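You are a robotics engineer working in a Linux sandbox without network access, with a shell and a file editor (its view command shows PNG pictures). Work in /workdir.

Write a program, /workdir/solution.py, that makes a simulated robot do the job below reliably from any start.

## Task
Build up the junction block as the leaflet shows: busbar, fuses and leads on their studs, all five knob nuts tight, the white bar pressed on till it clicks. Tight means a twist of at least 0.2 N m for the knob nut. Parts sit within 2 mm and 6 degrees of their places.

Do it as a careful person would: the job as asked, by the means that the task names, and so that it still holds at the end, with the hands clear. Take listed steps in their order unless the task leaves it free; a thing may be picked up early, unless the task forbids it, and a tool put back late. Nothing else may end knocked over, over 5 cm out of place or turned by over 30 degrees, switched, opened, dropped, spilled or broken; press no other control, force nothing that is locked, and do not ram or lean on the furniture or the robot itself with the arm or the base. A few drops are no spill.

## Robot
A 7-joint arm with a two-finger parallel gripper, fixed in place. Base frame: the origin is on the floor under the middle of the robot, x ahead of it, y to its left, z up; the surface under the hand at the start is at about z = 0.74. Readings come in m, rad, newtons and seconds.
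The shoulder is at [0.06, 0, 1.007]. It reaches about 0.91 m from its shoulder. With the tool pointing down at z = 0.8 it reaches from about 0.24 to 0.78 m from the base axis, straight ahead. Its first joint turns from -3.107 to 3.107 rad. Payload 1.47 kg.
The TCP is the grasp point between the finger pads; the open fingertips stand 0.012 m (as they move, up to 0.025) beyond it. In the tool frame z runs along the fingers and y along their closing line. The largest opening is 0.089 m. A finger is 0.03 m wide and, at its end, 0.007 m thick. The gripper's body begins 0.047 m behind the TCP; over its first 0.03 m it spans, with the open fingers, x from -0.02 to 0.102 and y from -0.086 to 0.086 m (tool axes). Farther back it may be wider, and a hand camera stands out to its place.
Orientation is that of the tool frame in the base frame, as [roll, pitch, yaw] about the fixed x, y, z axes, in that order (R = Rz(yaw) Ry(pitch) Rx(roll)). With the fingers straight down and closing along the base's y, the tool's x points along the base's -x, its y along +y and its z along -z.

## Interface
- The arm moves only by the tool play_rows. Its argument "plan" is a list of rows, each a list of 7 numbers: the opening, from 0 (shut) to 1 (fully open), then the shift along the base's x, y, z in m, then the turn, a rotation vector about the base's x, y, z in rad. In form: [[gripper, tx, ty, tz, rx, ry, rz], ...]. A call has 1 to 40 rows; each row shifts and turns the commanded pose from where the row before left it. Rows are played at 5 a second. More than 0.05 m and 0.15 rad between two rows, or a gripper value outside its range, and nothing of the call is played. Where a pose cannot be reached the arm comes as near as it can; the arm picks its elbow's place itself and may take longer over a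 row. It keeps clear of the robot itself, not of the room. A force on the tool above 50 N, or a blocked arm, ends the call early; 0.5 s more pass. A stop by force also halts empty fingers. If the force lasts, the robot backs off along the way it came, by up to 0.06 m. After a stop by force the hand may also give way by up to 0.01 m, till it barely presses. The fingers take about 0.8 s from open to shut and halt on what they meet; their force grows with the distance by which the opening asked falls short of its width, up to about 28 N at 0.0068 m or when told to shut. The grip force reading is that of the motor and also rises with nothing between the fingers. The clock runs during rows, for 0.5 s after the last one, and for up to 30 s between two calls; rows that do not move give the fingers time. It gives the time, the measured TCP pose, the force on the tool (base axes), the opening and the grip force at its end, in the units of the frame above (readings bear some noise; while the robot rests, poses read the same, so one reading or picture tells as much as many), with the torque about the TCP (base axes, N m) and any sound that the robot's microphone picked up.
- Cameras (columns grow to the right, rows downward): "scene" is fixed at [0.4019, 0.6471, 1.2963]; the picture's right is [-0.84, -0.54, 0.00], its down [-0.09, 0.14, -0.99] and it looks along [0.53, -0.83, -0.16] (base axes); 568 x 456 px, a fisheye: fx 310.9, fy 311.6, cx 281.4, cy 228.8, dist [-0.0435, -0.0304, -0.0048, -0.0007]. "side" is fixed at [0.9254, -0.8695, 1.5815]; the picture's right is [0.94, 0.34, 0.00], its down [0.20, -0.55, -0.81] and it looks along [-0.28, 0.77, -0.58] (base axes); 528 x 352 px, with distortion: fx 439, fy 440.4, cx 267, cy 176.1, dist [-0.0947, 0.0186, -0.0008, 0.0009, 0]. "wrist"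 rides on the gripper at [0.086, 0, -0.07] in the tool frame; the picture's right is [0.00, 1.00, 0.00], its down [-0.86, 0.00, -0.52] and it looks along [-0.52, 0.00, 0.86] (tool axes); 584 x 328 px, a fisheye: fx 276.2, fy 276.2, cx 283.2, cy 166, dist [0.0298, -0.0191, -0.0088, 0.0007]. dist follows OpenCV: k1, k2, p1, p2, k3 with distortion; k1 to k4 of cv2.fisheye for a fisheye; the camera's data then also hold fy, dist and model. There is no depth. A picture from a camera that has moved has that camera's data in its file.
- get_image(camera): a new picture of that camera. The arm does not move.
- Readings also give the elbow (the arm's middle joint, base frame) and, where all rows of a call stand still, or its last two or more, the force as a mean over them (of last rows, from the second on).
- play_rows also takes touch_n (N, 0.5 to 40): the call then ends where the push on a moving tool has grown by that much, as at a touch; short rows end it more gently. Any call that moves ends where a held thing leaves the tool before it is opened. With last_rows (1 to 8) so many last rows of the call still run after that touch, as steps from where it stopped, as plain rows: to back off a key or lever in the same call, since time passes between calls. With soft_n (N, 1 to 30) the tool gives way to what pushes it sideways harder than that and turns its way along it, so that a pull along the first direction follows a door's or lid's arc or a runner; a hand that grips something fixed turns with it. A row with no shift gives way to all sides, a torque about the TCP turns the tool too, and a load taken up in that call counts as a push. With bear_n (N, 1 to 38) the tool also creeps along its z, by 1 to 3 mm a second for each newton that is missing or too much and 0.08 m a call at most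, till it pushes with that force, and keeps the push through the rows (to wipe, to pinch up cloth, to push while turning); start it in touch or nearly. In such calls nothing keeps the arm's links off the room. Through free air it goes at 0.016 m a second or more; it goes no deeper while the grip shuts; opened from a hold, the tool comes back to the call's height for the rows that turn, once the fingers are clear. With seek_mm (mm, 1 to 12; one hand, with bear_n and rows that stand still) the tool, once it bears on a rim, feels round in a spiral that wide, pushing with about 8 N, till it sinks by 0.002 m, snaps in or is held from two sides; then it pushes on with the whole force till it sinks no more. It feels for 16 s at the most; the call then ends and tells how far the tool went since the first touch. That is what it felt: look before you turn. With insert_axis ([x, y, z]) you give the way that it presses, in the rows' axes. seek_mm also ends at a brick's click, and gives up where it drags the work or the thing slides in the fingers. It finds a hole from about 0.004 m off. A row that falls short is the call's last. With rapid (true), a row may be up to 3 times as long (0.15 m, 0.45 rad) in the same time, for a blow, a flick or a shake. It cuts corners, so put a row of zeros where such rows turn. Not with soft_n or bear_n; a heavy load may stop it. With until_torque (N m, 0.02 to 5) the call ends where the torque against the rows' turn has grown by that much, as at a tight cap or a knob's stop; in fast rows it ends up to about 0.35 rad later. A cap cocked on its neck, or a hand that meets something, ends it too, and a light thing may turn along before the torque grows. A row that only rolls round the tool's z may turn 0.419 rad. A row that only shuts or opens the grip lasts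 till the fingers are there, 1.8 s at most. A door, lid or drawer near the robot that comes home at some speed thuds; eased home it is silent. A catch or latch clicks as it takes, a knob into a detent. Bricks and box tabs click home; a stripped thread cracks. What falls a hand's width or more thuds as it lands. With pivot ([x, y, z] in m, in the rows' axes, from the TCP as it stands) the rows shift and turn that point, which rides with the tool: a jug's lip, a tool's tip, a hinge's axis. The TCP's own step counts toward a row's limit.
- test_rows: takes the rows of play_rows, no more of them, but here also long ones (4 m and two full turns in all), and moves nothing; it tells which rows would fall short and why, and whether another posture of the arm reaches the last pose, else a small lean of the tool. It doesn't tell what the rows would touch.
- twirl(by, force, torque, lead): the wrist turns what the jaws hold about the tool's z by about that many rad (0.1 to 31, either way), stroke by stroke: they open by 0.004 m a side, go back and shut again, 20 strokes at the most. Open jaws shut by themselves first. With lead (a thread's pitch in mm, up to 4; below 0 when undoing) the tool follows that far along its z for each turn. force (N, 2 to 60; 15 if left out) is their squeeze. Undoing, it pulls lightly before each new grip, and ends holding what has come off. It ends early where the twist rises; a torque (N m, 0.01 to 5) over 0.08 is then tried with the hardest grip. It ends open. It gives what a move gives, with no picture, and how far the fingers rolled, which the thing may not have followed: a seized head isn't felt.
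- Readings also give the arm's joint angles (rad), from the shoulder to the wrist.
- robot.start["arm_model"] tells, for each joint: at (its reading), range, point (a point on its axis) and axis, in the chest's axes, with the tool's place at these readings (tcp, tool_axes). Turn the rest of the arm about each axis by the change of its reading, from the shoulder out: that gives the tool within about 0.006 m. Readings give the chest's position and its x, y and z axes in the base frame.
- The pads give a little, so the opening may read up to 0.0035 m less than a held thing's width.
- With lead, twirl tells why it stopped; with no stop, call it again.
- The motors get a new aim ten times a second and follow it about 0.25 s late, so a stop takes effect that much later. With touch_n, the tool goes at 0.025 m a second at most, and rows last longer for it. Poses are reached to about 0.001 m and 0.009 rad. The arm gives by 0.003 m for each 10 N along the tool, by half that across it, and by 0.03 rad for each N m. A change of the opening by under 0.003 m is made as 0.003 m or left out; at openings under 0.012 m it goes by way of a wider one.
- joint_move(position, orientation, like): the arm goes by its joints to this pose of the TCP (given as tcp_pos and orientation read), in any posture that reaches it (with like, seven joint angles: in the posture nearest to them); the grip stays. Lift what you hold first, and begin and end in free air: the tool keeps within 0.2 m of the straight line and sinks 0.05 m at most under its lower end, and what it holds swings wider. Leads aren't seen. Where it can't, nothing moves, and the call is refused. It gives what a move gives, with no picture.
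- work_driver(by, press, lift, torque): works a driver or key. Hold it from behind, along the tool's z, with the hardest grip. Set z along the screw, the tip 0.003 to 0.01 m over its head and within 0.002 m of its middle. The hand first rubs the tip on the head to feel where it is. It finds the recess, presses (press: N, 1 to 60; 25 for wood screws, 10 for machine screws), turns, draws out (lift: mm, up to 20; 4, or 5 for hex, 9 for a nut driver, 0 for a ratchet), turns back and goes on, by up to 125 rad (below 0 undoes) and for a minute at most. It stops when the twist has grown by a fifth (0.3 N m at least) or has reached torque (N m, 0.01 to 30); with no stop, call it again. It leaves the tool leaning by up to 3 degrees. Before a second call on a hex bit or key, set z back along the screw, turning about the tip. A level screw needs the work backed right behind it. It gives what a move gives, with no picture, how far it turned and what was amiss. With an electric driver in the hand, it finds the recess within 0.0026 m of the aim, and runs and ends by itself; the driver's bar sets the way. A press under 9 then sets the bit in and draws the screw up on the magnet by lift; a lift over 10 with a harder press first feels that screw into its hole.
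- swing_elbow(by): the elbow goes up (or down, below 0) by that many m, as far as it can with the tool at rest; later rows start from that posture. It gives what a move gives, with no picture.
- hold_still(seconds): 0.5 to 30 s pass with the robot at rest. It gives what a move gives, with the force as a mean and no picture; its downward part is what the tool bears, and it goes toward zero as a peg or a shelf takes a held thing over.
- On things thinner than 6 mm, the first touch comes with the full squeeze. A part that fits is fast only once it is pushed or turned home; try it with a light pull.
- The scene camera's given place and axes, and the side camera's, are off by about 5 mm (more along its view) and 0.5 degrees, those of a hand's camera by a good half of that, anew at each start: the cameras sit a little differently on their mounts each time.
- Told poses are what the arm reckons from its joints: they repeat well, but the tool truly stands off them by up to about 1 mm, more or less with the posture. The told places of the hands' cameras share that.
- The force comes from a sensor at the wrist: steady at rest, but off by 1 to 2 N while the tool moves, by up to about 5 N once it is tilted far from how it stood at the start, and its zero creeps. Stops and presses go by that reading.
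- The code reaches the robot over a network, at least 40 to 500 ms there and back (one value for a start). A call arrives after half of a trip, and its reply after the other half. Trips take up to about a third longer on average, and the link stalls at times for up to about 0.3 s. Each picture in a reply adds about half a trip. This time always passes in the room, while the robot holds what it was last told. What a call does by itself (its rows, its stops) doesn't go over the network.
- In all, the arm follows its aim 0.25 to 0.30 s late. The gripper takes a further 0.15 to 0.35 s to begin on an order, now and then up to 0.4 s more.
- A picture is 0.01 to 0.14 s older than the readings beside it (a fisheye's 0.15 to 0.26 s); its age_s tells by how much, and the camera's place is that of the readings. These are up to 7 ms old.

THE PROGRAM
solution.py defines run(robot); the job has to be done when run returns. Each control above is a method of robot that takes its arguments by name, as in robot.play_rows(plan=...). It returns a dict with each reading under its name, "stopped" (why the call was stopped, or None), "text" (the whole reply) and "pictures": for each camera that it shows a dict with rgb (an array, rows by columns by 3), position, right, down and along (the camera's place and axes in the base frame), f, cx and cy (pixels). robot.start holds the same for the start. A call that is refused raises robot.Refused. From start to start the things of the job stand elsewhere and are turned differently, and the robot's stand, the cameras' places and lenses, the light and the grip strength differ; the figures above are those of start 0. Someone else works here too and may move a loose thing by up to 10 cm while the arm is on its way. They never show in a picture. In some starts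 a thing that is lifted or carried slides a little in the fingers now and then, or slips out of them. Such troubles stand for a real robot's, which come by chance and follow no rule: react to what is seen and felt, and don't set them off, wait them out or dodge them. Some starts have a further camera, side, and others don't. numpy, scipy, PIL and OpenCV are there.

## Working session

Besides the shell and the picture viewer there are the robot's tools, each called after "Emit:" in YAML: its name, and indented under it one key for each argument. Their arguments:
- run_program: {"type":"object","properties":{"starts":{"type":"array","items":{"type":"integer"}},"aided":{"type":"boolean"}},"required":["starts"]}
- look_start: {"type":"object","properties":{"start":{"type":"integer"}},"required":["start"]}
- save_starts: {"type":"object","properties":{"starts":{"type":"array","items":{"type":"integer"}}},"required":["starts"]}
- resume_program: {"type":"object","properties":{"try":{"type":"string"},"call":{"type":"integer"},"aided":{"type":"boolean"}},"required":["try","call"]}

Start 0 reads:
t: 0.0
tcp_pos: [0.3617, 0.2894, 1.0913]
orientation: [3.14, 0.001, 3.141]
ft_force: [0.0, 0.0, 0.0]
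ft_torque: [0.0, 0.0, 0.0]
grip_width: 0.0888
grasp_force: 0.0
joint angles: [0.717, -0.206, 0.042, 1.902, 0.009, 1.442, -2.384]
elbow: [0.0519, -0.0041, 1.3051]
chest position: [0.0, -0.0, 1.0068]
chest axes: [[1.0, 0.0004, 0.0], [-0.0004, 1.0, 0.0], [0.0, 0.0, 1.0]]
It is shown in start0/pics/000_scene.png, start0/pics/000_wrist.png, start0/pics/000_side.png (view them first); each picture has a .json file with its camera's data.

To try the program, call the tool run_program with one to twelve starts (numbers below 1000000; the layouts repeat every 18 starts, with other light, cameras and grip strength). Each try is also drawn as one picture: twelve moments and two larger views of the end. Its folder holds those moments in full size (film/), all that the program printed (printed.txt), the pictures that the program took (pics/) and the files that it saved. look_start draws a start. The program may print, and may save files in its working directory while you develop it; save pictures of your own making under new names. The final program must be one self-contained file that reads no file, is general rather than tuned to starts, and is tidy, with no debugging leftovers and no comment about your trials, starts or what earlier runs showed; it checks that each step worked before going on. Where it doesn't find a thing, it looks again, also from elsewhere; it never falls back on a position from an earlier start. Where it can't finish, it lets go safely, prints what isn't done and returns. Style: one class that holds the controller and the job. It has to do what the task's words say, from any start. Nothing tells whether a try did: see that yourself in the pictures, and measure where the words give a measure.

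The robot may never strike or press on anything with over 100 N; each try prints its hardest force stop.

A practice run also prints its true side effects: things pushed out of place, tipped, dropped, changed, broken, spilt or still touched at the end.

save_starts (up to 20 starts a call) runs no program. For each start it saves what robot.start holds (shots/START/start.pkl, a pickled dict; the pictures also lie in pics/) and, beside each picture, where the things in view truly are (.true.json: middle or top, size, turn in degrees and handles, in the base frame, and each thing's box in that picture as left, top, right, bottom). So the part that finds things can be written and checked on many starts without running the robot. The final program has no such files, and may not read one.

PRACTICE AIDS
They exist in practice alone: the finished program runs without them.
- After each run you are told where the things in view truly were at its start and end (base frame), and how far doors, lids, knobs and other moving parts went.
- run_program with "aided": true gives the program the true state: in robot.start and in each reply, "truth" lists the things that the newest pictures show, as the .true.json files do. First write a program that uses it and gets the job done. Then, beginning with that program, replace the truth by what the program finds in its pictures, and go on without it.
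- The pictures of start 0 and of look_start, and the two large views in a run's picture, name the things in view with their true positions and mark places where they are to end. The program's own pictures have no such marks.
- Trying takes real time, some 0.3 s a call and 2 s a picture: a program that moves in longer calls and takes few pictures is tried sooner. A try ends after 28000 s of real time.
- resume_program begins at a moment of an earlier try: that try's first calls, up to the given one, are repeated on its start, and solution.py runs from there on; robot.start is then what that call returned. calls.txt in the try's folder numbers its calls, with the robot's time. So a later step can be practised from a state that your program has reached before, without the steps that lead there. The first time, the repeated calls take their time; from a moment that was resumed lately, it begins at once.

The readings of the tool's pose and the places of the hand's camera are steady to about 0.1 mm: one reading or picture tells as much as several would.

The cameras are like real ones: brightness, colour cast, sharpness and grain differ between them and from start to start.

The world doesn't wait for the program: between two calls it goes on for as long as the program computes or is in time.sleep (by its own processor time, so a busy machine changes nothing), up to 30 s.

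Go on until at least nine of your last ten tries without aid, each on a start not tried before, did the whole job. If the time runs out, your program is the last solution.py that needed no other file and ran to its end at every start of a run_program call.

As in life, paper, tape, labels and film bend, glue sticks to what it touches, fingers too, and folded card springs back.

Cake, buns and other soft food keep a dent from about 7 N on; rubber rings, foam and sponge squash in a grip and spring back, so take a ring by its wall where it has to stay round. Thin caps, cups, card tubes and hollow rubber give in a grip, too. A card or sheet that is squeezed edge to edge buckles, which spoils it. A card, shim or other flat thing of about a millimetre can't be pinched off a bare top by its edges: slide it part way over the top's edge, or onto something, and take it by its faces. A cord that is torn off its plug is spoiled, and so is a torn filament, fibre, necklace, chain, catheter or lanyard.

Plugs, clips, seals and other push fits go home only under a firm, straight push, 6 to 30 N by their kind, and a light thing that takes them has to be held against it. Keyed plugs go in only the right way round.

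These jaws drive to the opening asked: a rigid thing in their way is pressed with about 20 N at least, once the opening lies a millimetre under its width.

```bash
cd /workdir; ls -laR . | head -50; nproc; free -g; python3 -c "import cv2, numpy, scipy; print(cv2.__version__, numpy.__version__, scipy.__version__)"; cat start0/pics/*.json
```

```text
.:
total 16
drwxr-xr-x  4 agent agent 4096 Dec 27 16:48 .
drwxr-xr-x 22 root  root  4096 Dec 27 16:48 ..
drwxr-xr-x  2 agent agent 4096 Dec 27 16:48 pics
drwxr-xr-x  3 agent agent 4096 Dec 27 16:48 start0

./pics:
total 8
drwxr-xr-x 2 agent agent 4096 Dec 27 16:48 .
drwxr-xr-x 4 agent agent 4096 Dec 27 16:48 ..

./start0:
total 12
drwxr-xr-x 3 agent agent 4096 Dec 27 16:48 .
drwxr-xr-x 4 agent agent 4096 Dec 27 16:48 ..
drwxr-xr-x 2 agent agent 4096 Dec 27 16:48 pics

./start0/pics:
total 932
drwxr-xr-x 2 agent agent   4096 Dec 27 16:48 .
drwxr-xr-x 3 agent agent   4096 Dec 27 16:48 ..
-rw-r--r-- 1 agent agent    278 Jan  1  1970 000_scene.json
-rw-r--r-- 1 agent agent 365152 Jan  1  1970 000_scene.png
-rw-r--r-- 1 agent agent    276 Jan  1  1970 000_side.json
-rw-r--r-- 1 agent agent 282573 Jan  1  1970 000_side.png
-rw-r--r-- 1 agent agent    272 Jan  1  1970 000_wrist.json
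-rw-r--r-- 1 agent agent 282079 Jan  1  1970 000_wrist.png
2
               total        used        free      shared  buff/cache   available
Mem:               3           0           3           0           0           3
Swap:              0           0           0
4.12.0 2.3.5 1.16.1
{"position": [0.4019, 0.6471, 1.2963], "right": [-0.8405, -0.5418, 0.0], "down": [-0.0882, 0.1368, -0.9867], "along": [0.5346, -0.8293, -0.1628], "f": 310.9, "cx": 281.4, "cy": 228.8, "fy": 311.6, "dist": [-0.0435, -0.0304, -0.0048, -0.0007], "model": "fisheye", "age_s": 0.242}{"position": [0.9254, -0.8695, 1.5815], "right": [0.9406, 0.3396, 0.0], "down": [0.1973, -0.5465, -0.8139], "along": [-0.2764, 0.7655, -0.581], "f": 439.0, "cx": 267.0, "cy": 176.1, "fy": 440.4, "dist": [-0.0947, 0.0186, -0.0008, 0.0009, 0], "model": "radial", "age_s": 0.062}{"position": [0.2757, 0.289, 1.1617], "right": [-0.0001, 1.0, 0.0002], "down": [0.8545, -0.0001, 0.5195], "along": [0.5195, 0.0002, -0.8545], "f": 276.2, "cx": 283.2, "cy": 166.0, "fy": 276.2, "dist": [0.0298, -0.0191, -0.0088, 0.0007], "model": "fisheye", "age_s": 0.207}
```

View /workdir/start0/pics/000_scene.png

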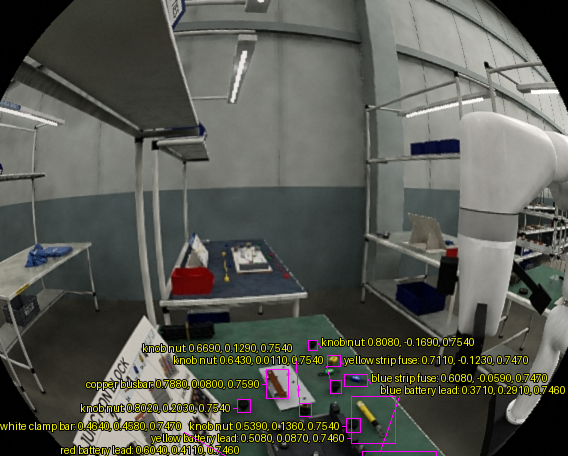

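View /workdir/start0/pics/000_wrist.png

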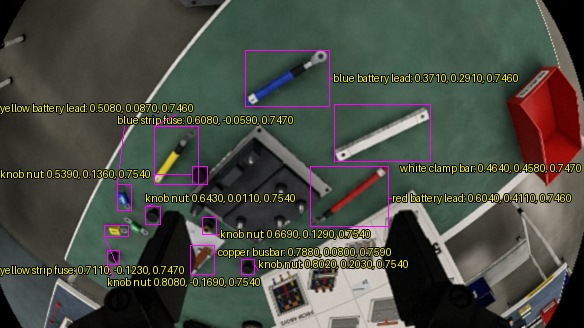

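View /workdir/start0/pics/000_side.png

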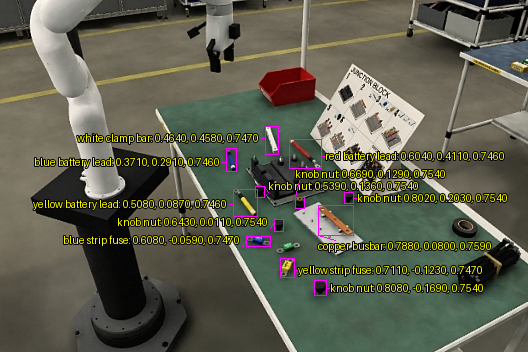

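Emit:
save_starts:
  starts: [0,1,2,3,4,5,6,7,8,9,10,11,12,13,14,15,16,17]

```text
shots/0: start.pkl, pics/000_scene.true.json, pics/000_wrist.true.json, pics/000_side.true.json
shots/1: start.pkl, pics/000_scene.true.json, pics/000_wrist.true.json, pics/000_side.true.json
shots/2: start.pkl, pics/000_scene.true.json, pics/000_wrist.true.json, pics/000_side.true.json
shots/3: start.pkl, pics/000_scene.true.json, pics/000_wrist.true.json, pics/000_side.true.json
shots/4: start.pkl, pics/000_scene.true.json, pics/000_wrist.true.json, pics/000_side.true.json
shots/5: start.pkl, pics/000_scene.true.json, pics/000_wrist.true.json, pics/000_side.true.json
shots/6: start.pkl, pics/000_scene.true.json, pics/000_wrist.true.json, pics/000_side.true.json
shots/7: start.pkl, pics/000_scene.true.json, pics/000_wrist.true.json, pics/000_side.true.json
shots/8: start.pkl, pics/000_scene.true.json, pics/000_wrist.true.json, pics/000_side.true.json
shots/9: start.pkl, pics/000_scene.true.json, pics/000_wrist.true.json, pics/000_side.true.json
shots/10: start.pkl, pics/000_scene.true.json, pics/000_wrist.true.json, pics/000_side.true.json
shots/11: start.pkl, pics/000_scene.true.json, pics/000_wrist.true.json, pics/000_side.true.json
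shots/12: start.pkl, pics/000_scene.true.json, pics/000_wrist.true.json, pics/000_side.true.json
shots/13: start.pkl, pics/000_scene.true.json, pics/000_wrist.true.json, pics/000_side.true.json
shots/14: start.pkl, pics/000_scene.true.json, pics/000_wrist.true.json, pics/000_side.true.json
shots/15: start.pkl, pics/000_scene.true.json, pics/000_wrist.true.json, pics/000_side.true.json
shots/16: start.pkl, pics/000_scene.true.json, pics/000_wrist.true.json, pics/000_side.true.json
shots/17: start.pkl, pics/000_scene.true.json, pics/000_wrist.true.json, pics/000_side.true.json
```

```bash
cd /workdir; ls shots/0 shots/0/pics; cat shots/0/pics/000_side.true.json | python3 -m json.tool --compact | head -c 6000; echo; python3 -c "
import pickle
d=pickle.load(open('shots/0/start.pkl','rb'))
for k,v in d.items():
    if k=='pictures':
        for c,p in v.items():
            print(c,{a:(b if a!='rgb' else b.shape) for a,b in p.items()})
    else: print(k,v)
"
```

```text
shots/0:
pics
start.pkl

shots/0/pics:
000_scene.json
000_scene.png
000_scene.true.json
000_side.json
000_side.png
000_side.true.json
000_wrist.json
000_wrist.png
000_wrist.true.json
{"time_s":0.0,"things":[{"name":"copper busbar","centre":[0.788,0.08,0.759],"size":[0.134,0.02,0.003],"yaw":-38.0,"tilt":0,"foot_top_z":[0.758,0.761],"box":[318,205,353,235]},{"name":"yellow strip fuse","centre":[0.711,-0.123,0.747],"size":[0.019,0.068,0.014],"yaw":-3.0,"tilt":0,"foot_top_z":[0.74,0.754],"box":[280,258,294,277]},{"name":"blue strip fuse","centre":[0.608,-0.059,0.747],"size":[0.019,0.068,0.014],"yaw":-90.0,"tilt":0,"foot_top_z":[0.74,0.754],"box":[246,236,270,246]},{"name":"red battery lead","centre":[0.604,0.411,0.746],"size":[0.018,0.195,0.013],"yaw":-133.0,"tilt":0,"foot_top_z":[0.74,0.753],"box":[289,139,321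,168]},{"name":"yellow battery lead","centre":[0.508,0.087,0.746],"size":[0.018,0.144,0.013],"yaw":47.0,"tilt":0,"foot_top_z":[0.74,0.753],"box":[233,189,257,216]},{"name":"blue battery lead","centre":[0.371,0.291,0.746],"size":[0.018,0.144,0.013],"yaw":33.0,"tilt":0,"foot_top_z":[0.74,0.753],"box":[226,148,236,171]},{"name":"knob nut","centre":[0.539,0.136,0.754],"size":[0.027,0.027,0.028],"yaw":129.0,"tilt":0,"foot_top_z":[0.74,0.767],"box":[255,186,264,197]},{"name":"knob nut","centre":[0.808,-0.169,0.754],"size":[0.027,0.027,0.028],"yaw":135.0,"tilt":0,"foot_top_z":[0.74,0.767],"box":[314,280,326,295]},{"name":"knob nut","centre":[0.802,0.203,0.754],"size":[0.027,0.027,0.028],"yaw":24.0,"tilt":0,"foot_top_z":[0.74,0.767],"box":[344,192,353,203]},{"name":"knob nut","centre":[0.643,0.011,0.754],"size":[0.027,0.027,0.028],"yaw":-21.0,"tilt":0,"foot_top_z":[0.74,0.767],"box":[274,219,283,231]},{"name":"knob nut","centre":[0.669,0.129,0.754],"size":[0.027,0.027,0.028],"yaw":2.0,"tilt":180,"foot_top_z":[0.74,0.767],"box":[295,197,304,208]},{"name":"white clamp bar","centre":[0.464,0.458,0.747],"size":[0.176,0.016,0.014],"yaw":-61.0,"tilt":0,"foot_top_z":[0.74,0.754],"box":[265,126,278,154]}]}

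stopped None
text t: 0.0
tcp_pos: [0.3617, 0.2894, 1.0913]
orientation: [3.14, 0.001, 3.141]
ft_force: [0.0, 0.0, 0.0]
ft_torque: [0.0, 0.0, 0.0]
grip_width: 0.0888
grasp_force: 0.0
joint angles: [0.717, -0.206, 0.042, 1.902, 0.009, 1.442, -2.384]
elbow: [0.0519, -0.0041, 1.3051]
chest position: [0.0, -0.0, 1.0068]
chest axes: [[1.0, 0.0004, 0.0], [-0.0004, 1.0, 0.0], [0.0, 0.0, 1.0]]
t 0.0
tcp_pos [0.3617, 0.2894, 1.0913]
orientation [3.14, 0.001, 3.141]
ft_force [0.0, 0.0, 0.0]
ft_torque [0.0, 0.0, 0.0]
grip_width 0.0888
grasp_force 0.0
joint angles [0.717, -0.206, 0.042, 1.902, 0.009, 1.442, -2.384]
elbow [0.0519, -0.0041, 1.3051]
chest position [0.0, -0.0, 1.0068]
chest axes [[1.0, 0.0004, 0.0], [-0.0004, 1.0, 0.0], [0.0, 0.0, 1.0]]
scene {'position': array([0.4019, 0.6471, 1.2963]), 'right': array([-0.8405, -0.5418,  0.    ]), 'down': array([-0.0882,  0.1368, -0.9867]), 'along': array([ 0.5346, -0.8293, -0.1628]), 'f': 310.9, 'cx': 281.4, 'cy': 228.8, 'fy': 311.6, 'dist': array([-0.0435, -0.0304, -0.0048, -0.0007]), 'model': 'fisheye', 'age_s': 0.242, 'rgb': (456, 568, 3)}
wrist {'position': array([0.2757, 0.289 , 1.1617]), 'right': array([-1.e-04,  1.e+00,  2.e-04]), 'down': array([ 8.545e-01, -1.000e-04,  5.195e-01]), 'along': array([ 5.195e-01,  2.000e-04, -8.545e-01]), 'f': 276.2, 'cx': 283.2, 'cy': 166.0, 'fy': 276.2, 'dist': array([ 0.0298, -0.0191, -0.0088,  0.0007]), 'model': 'fisheye', 'age_s': 0.207, 'rgb': (328, 584, 3)}
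side {'position': array([ 0.9254, -0.8695,  1.5815]), 'right': array([0.9406, 0.3396, 0.    ]), 'down': array([ 0.1973, -0.5465, -0.8139]), 'along': array([-0.2764,  0.7655, -0.581 ]), 'f': 439.0, 'cx': 267.0, 'cy': 176.1, 'fy': 440.4, 'dist': array([-0.0947,  0.0186, -0.0008,  0.0009,  0.    ]), 'model': 'radial', 'age_s': 0.062, 'rgb': (352, 528, 3)}
arm_model {'at': [0.71646, -0.2056, 0.04189, 1.90276, 0.00873, 1.44164, -2.38464], 'range': [[-3.05433, 3.05433], [-2.02458, 2.05949], [-3.05433, 3.05433], [-0.05236, 3.15905], [-3.05433, 3.05433], [-1.65806, 3.10669], [-3.05433, 3.05433]], 'point': [[0.06, 0.0, 0.0], [0.06, 0.0, 0.0], [0.0149, -0.0393, 0.2868], [0.0522, -0.0039, 0.2975], [0.3059, 0.2365, 0.3312], [0.3059, 0.2365, 0.3312], [0.3614, 0.2888, 0.2344]], 'axis': [[0.0, 0.0, 1.0], [-0.6567, 0.7541, 0.0], [-0.154, -0.1341, 0.9789], [-0.6871, 0.7265, -0.0086], [0.7214, 0.6809, -0.1262], [-0.6864, 0.7273, 0.0001], [0.0019, 0.0019, -1.0]], 'slides': [False, False, False, False, False, False, False], 'tcp': [0.3616, 0.2891, 0.0846], 'tool_axes': [[-1.0, 0.0004, -0.0019], [0.0004, 1.0, 0.0019], [0.0019, 0.0019, -1.0]]}
```

```bash
cd /workdir; mkdir -p v; python3 -c "
import pickle,cv2,numpy as np
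for cam in ['side','wrist','scene']:
    ims=[]
    for s in range(18):
        d=pickle.load(open(f'shots/{s}/start.pkl','rb'))
        if cam in d:
            im=d[cam]['rgb'][:,:,::-1].copy()
            print(s,cam,im.shape,d[cam]['position'],d[cam]['f'],d[cam].get('model'),d['tcp_pos'],d['orientation'])
            im=cv2.resize(im,(584,380))
        else: im=np.zeros((380,584,3),np.uint8)
        cv2.putText(im,str(s),(5,20),0,0.7,(0,255,255),2)
        ims.append(im)
    for h in range(2):
        cv2.imwrite(f'v/{cam}{h}.png',np.vstack([np.hstack(ims[h*9+i*3:h*9+i*3+3]) for i in range(3)]))
"
```

```text
(no output)
```

View /workdir/v/side0.png

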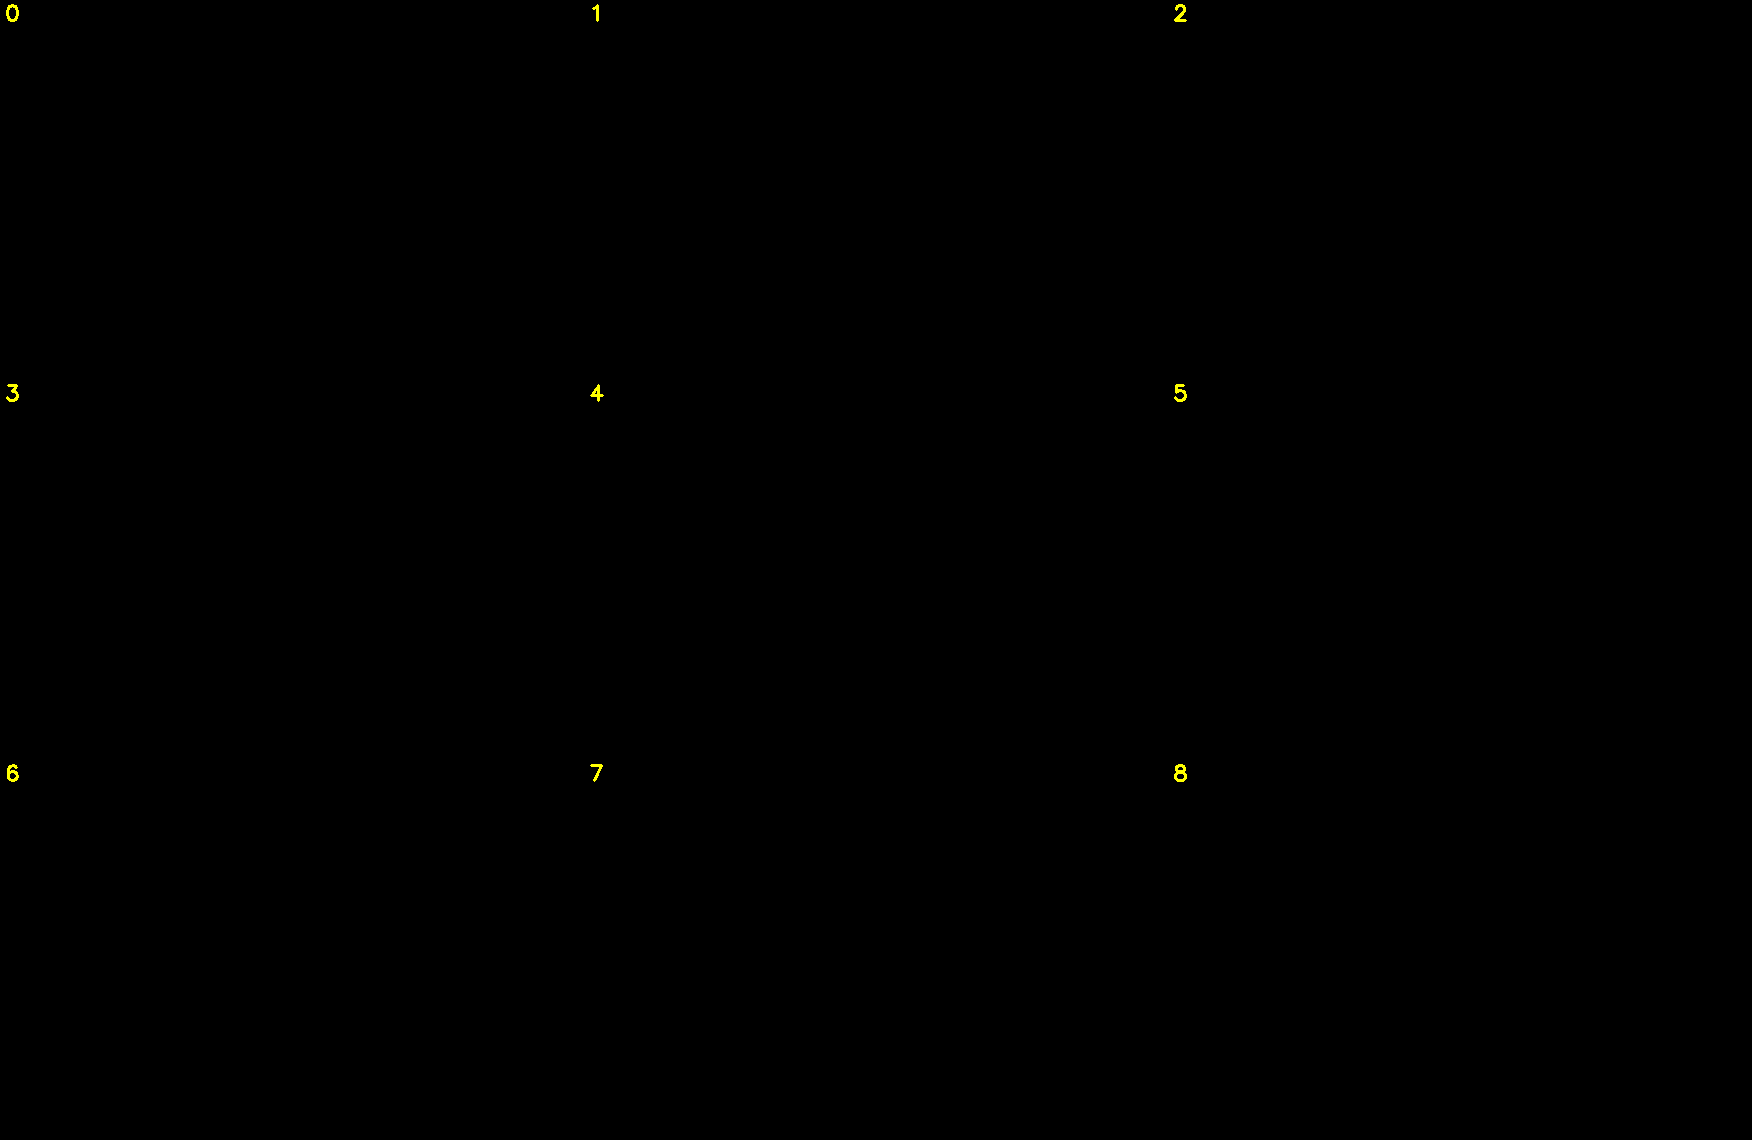

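View /workdir/v/wrist0.png

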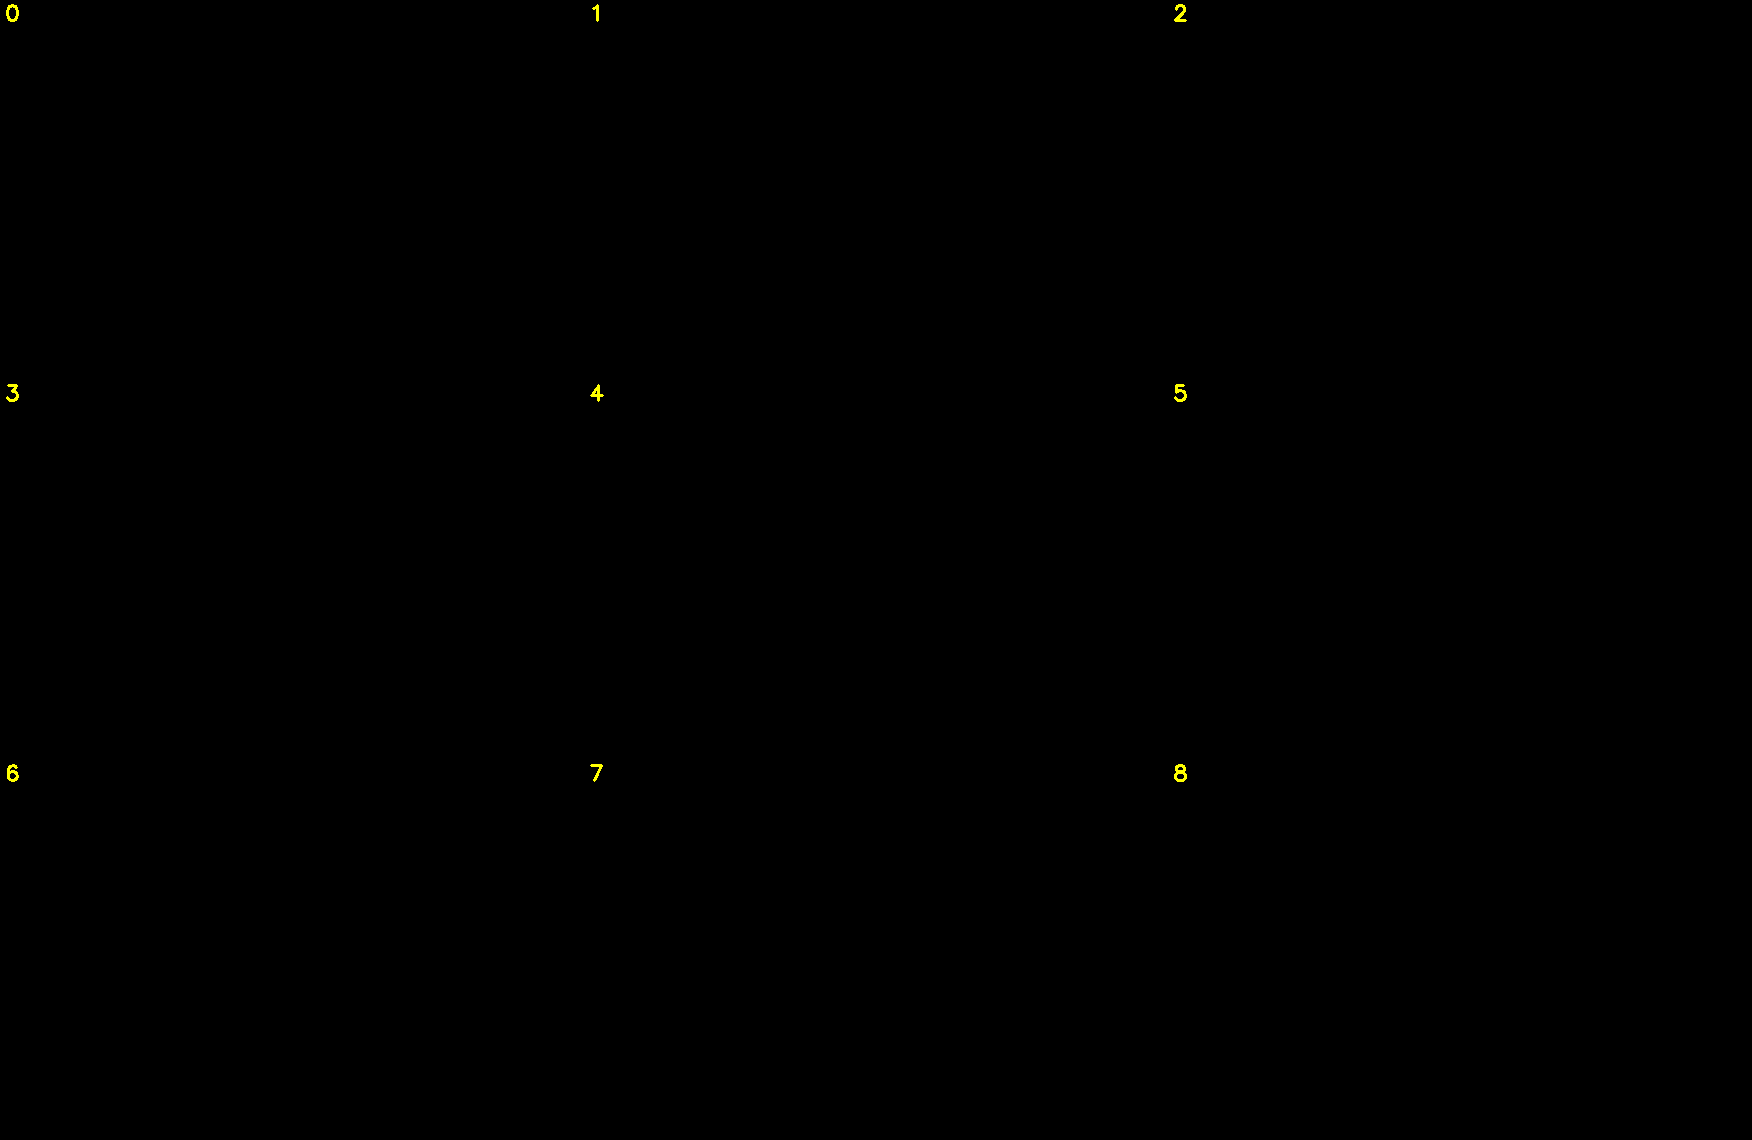

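```bash
cd /workdir; mkdir -p v; python3 -c "
import pickle,cv2,numpy as np
for cam in ['side','wrist','scene']:
    ims=[]
    for s in range(18):
        d=pickle.load(open(f'shots/{s}/start.pkl','rb'))
        P=d['pictures']
        if cam in P:
            im=P[cam]['rgb'][:,:,::-1].copy()
            if cam=='wrist': print(s,cam,im.shape,P[cam]['position'],P[cam]['f'],P[cam]['cx'],P[cam]['cy'],P[cam].get('model'),d['tcp_pos'],d['orientation'],d['chest position'])
            elif s<4: print(s,cam,im.shape,P[cam]['position'],P[cam]['f'],P[cam].get('model'))
            im=cv2.resize(im,(584,350))
        else: im=np.zeros((350,584,3),np.uint8)
        cv2.putText(im,str(s),(5,20),0,0.7,(0,255,255),2)
        ims.append(im)
    for h in range(2):
        cv2.imwrite(f'v/{cam}{h}.png',np.vstack([np.hstack(ims[h*9+i*3:h*9+i*3+3]) for i in range(3)]))
"
```

```text
0 side (352, 528, 3) [ 0.9254 -0.8695  1.5815] 439.0 radial
1 side (352, 528, 3) [0.6067 0.3704 1.6376] 320.0 radial
2 side (352, 528, 3) [0.6977 0.6255 1.5726] 337.0 radial
3 side (352, 528, 3) [0.5505 0.4372 1.4266] 373.0 radial
0 wrist (328, 584, 3) [0.2757 0.289  1.1617] 276.2 283.2 166.0 fisheye [0.3617, 0.2894, 1.0913] [3.14, 0.001, 3.141] [0.0, -0.0, 1.0068]
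1 wrist (328, 584, 3) [ 0.0769 -0.4663  1.1597] 276.2 283.2 166.0 fisheye [0.1636, -0.4661, 1.0898] [-3.142, 0.0, -3.14] [0.0002, 0.0001, 1.0069]
2 wrist (328, 584, 3) [0.293  0.0988 1.1522] 276.2 283.2 166.0 fisheye [0.3794, 0.0985, 1.0825] [3.14, 0.002, 3.142] [-0.0001, -0.0002, 1.0071]
3 wrist (328, 584, 3) [ 0.0521 -0.3895  1.1641] 276.2 283.2 166.0 fisheye [0.1377, -0.3896, 1.0941] [-3.14, 0.0, -3.141] [-0.0002, 0.0, 1.0069]
4 wrist (328, 584, 3) [ 0.2221 -0.4367  1.136 ] 276.2 283.2 166.0 fisheye [0.3082, -0.4361, 1.066] [3.141, 0.0, -3.141] [0.0001, -0.0, 1.007]
5 wrist (328, 584, 3) [ 0.3451 -0.2303  1.0758] 276.2 283.2 166.0 fisheye [0.4309, -0.23, 1.006] [-3.141, 0.0, 3.142] [-0.0001, -0.0001, 1.007]
6 wrist (328, 584, 3) [ 0.2559 -0.2315  1.1775] 276.2 283.2 166.0 fisheye [0.3427, -0.2313, 1.1072] [3.142, 0.0, 3.141] [0.0001, 0.0001, 1.007]
7 wrist (328, 584, 3) [ 0.1061 -0.3247  1.1661] 276.2 283.2 166.0 fisheye [0.1919, -0.3244, 1.0965] [-3.141, 0.003, -3.14] [0.0, 0.0001, 1.0071]
8 wrist (328, 584, 3) [ 0.3327 -0.1978  1.1237] 276.2 283.2 166.0 fisheye [0.4184, -0.1978, 1.0536] [3.141, 0.0, -3.138] [0.0001, -0.0001, 1.0072]
9 wrist (328, 584, 3) [ 0.3543 -0.14    1.082 ] 276.2 283.2 166.0 fisheye [0.4407, -0.1404, 1.0122] [-3.141, 0.0, 3.141] [0.0002, -0.0, 1.0072]
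10 wrist (328, 584, 3) [ 0.0358 -0.3936  1.1461] 276.2 283.2 166.0 fisheye [0.1215, -0.3933, 1.0759] [3.141, 0.0, -3.141] [0.0002, 0.0, 1.0069]
11 wrist (328, 584, 3) [-0.0034 -0.3642  1.1594] 276.2 283.2 166.0 fisheye [0.0834, -0.3635, 1.0894] [3.142, 0.0, 3.142] [-0.0001, 0.0, 1.007]
12 wrist (328, 584, 3) [ 0.3682 -0.0759  1.0902] 276.2 283.2 166.0 fisheye [0.4551, -0.0759, 1.0205] [-3.142, 0.0, -3.14] [-0.0, -0.0001, 1.0068]
13 wrist (328, 584, 3) [ 0.3632 -0.108   1.1394] 276.2 283.2 166.0 fisheye [0.4496, -0.1076, 1.0694] [3.141, 0.0, -3.14] [0.0, -0.0001, 1.0069]
14 wrist (328, 584, 3) [0.3098 0.3485 1.0982] 276.2 283.2 166.0 fisheye [0.3964, 0.3483, 1.028] [3.141, 0.0, 3.141] [0.0001, -0.0, 1.007]
15 wrist (328, 584, 3) [ 0.3169 -0.2283  1.1544] 276.2 283.2 166.0 fisheye [0.4031, -0.2285, 1.0848] [-3.14, 0.002, -3.14] [0.0001, -0.0, 1.007]
16 wrist (328, 584, 3) [0.1416 0.4159 1.1052] 276.2 283.2 166.0 fisheye [0.2277, 0.4157, 1.0349] [3.142, 0.0, 3.141] [-0.0, -0.0, 1.007]
17 wrist (328, 584, 3) [ 0.3757 -0.0482  1.082 ] 276.2 283.2 166.0 fisheye [0.4622, -0.0479, 1.0121] [-3.14, 0.0, -3.138] [-0.0001, 0.0001, 1.0071]
0 scene (456, 568, 3) [0.4019 0.6471 1.2963] 310.9 fisheye
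1 scene (456, 568, 3) [0.4019 0.4983 1.2943] 310.9 fisheye
2 scene (456, 568, 3) [0.0527 0.6495 1.4546] 310.9 fisheye
3 scene (456, 568, 3) [ 0.0518 -0.6491  1.2939] 310.9 fisheye
```

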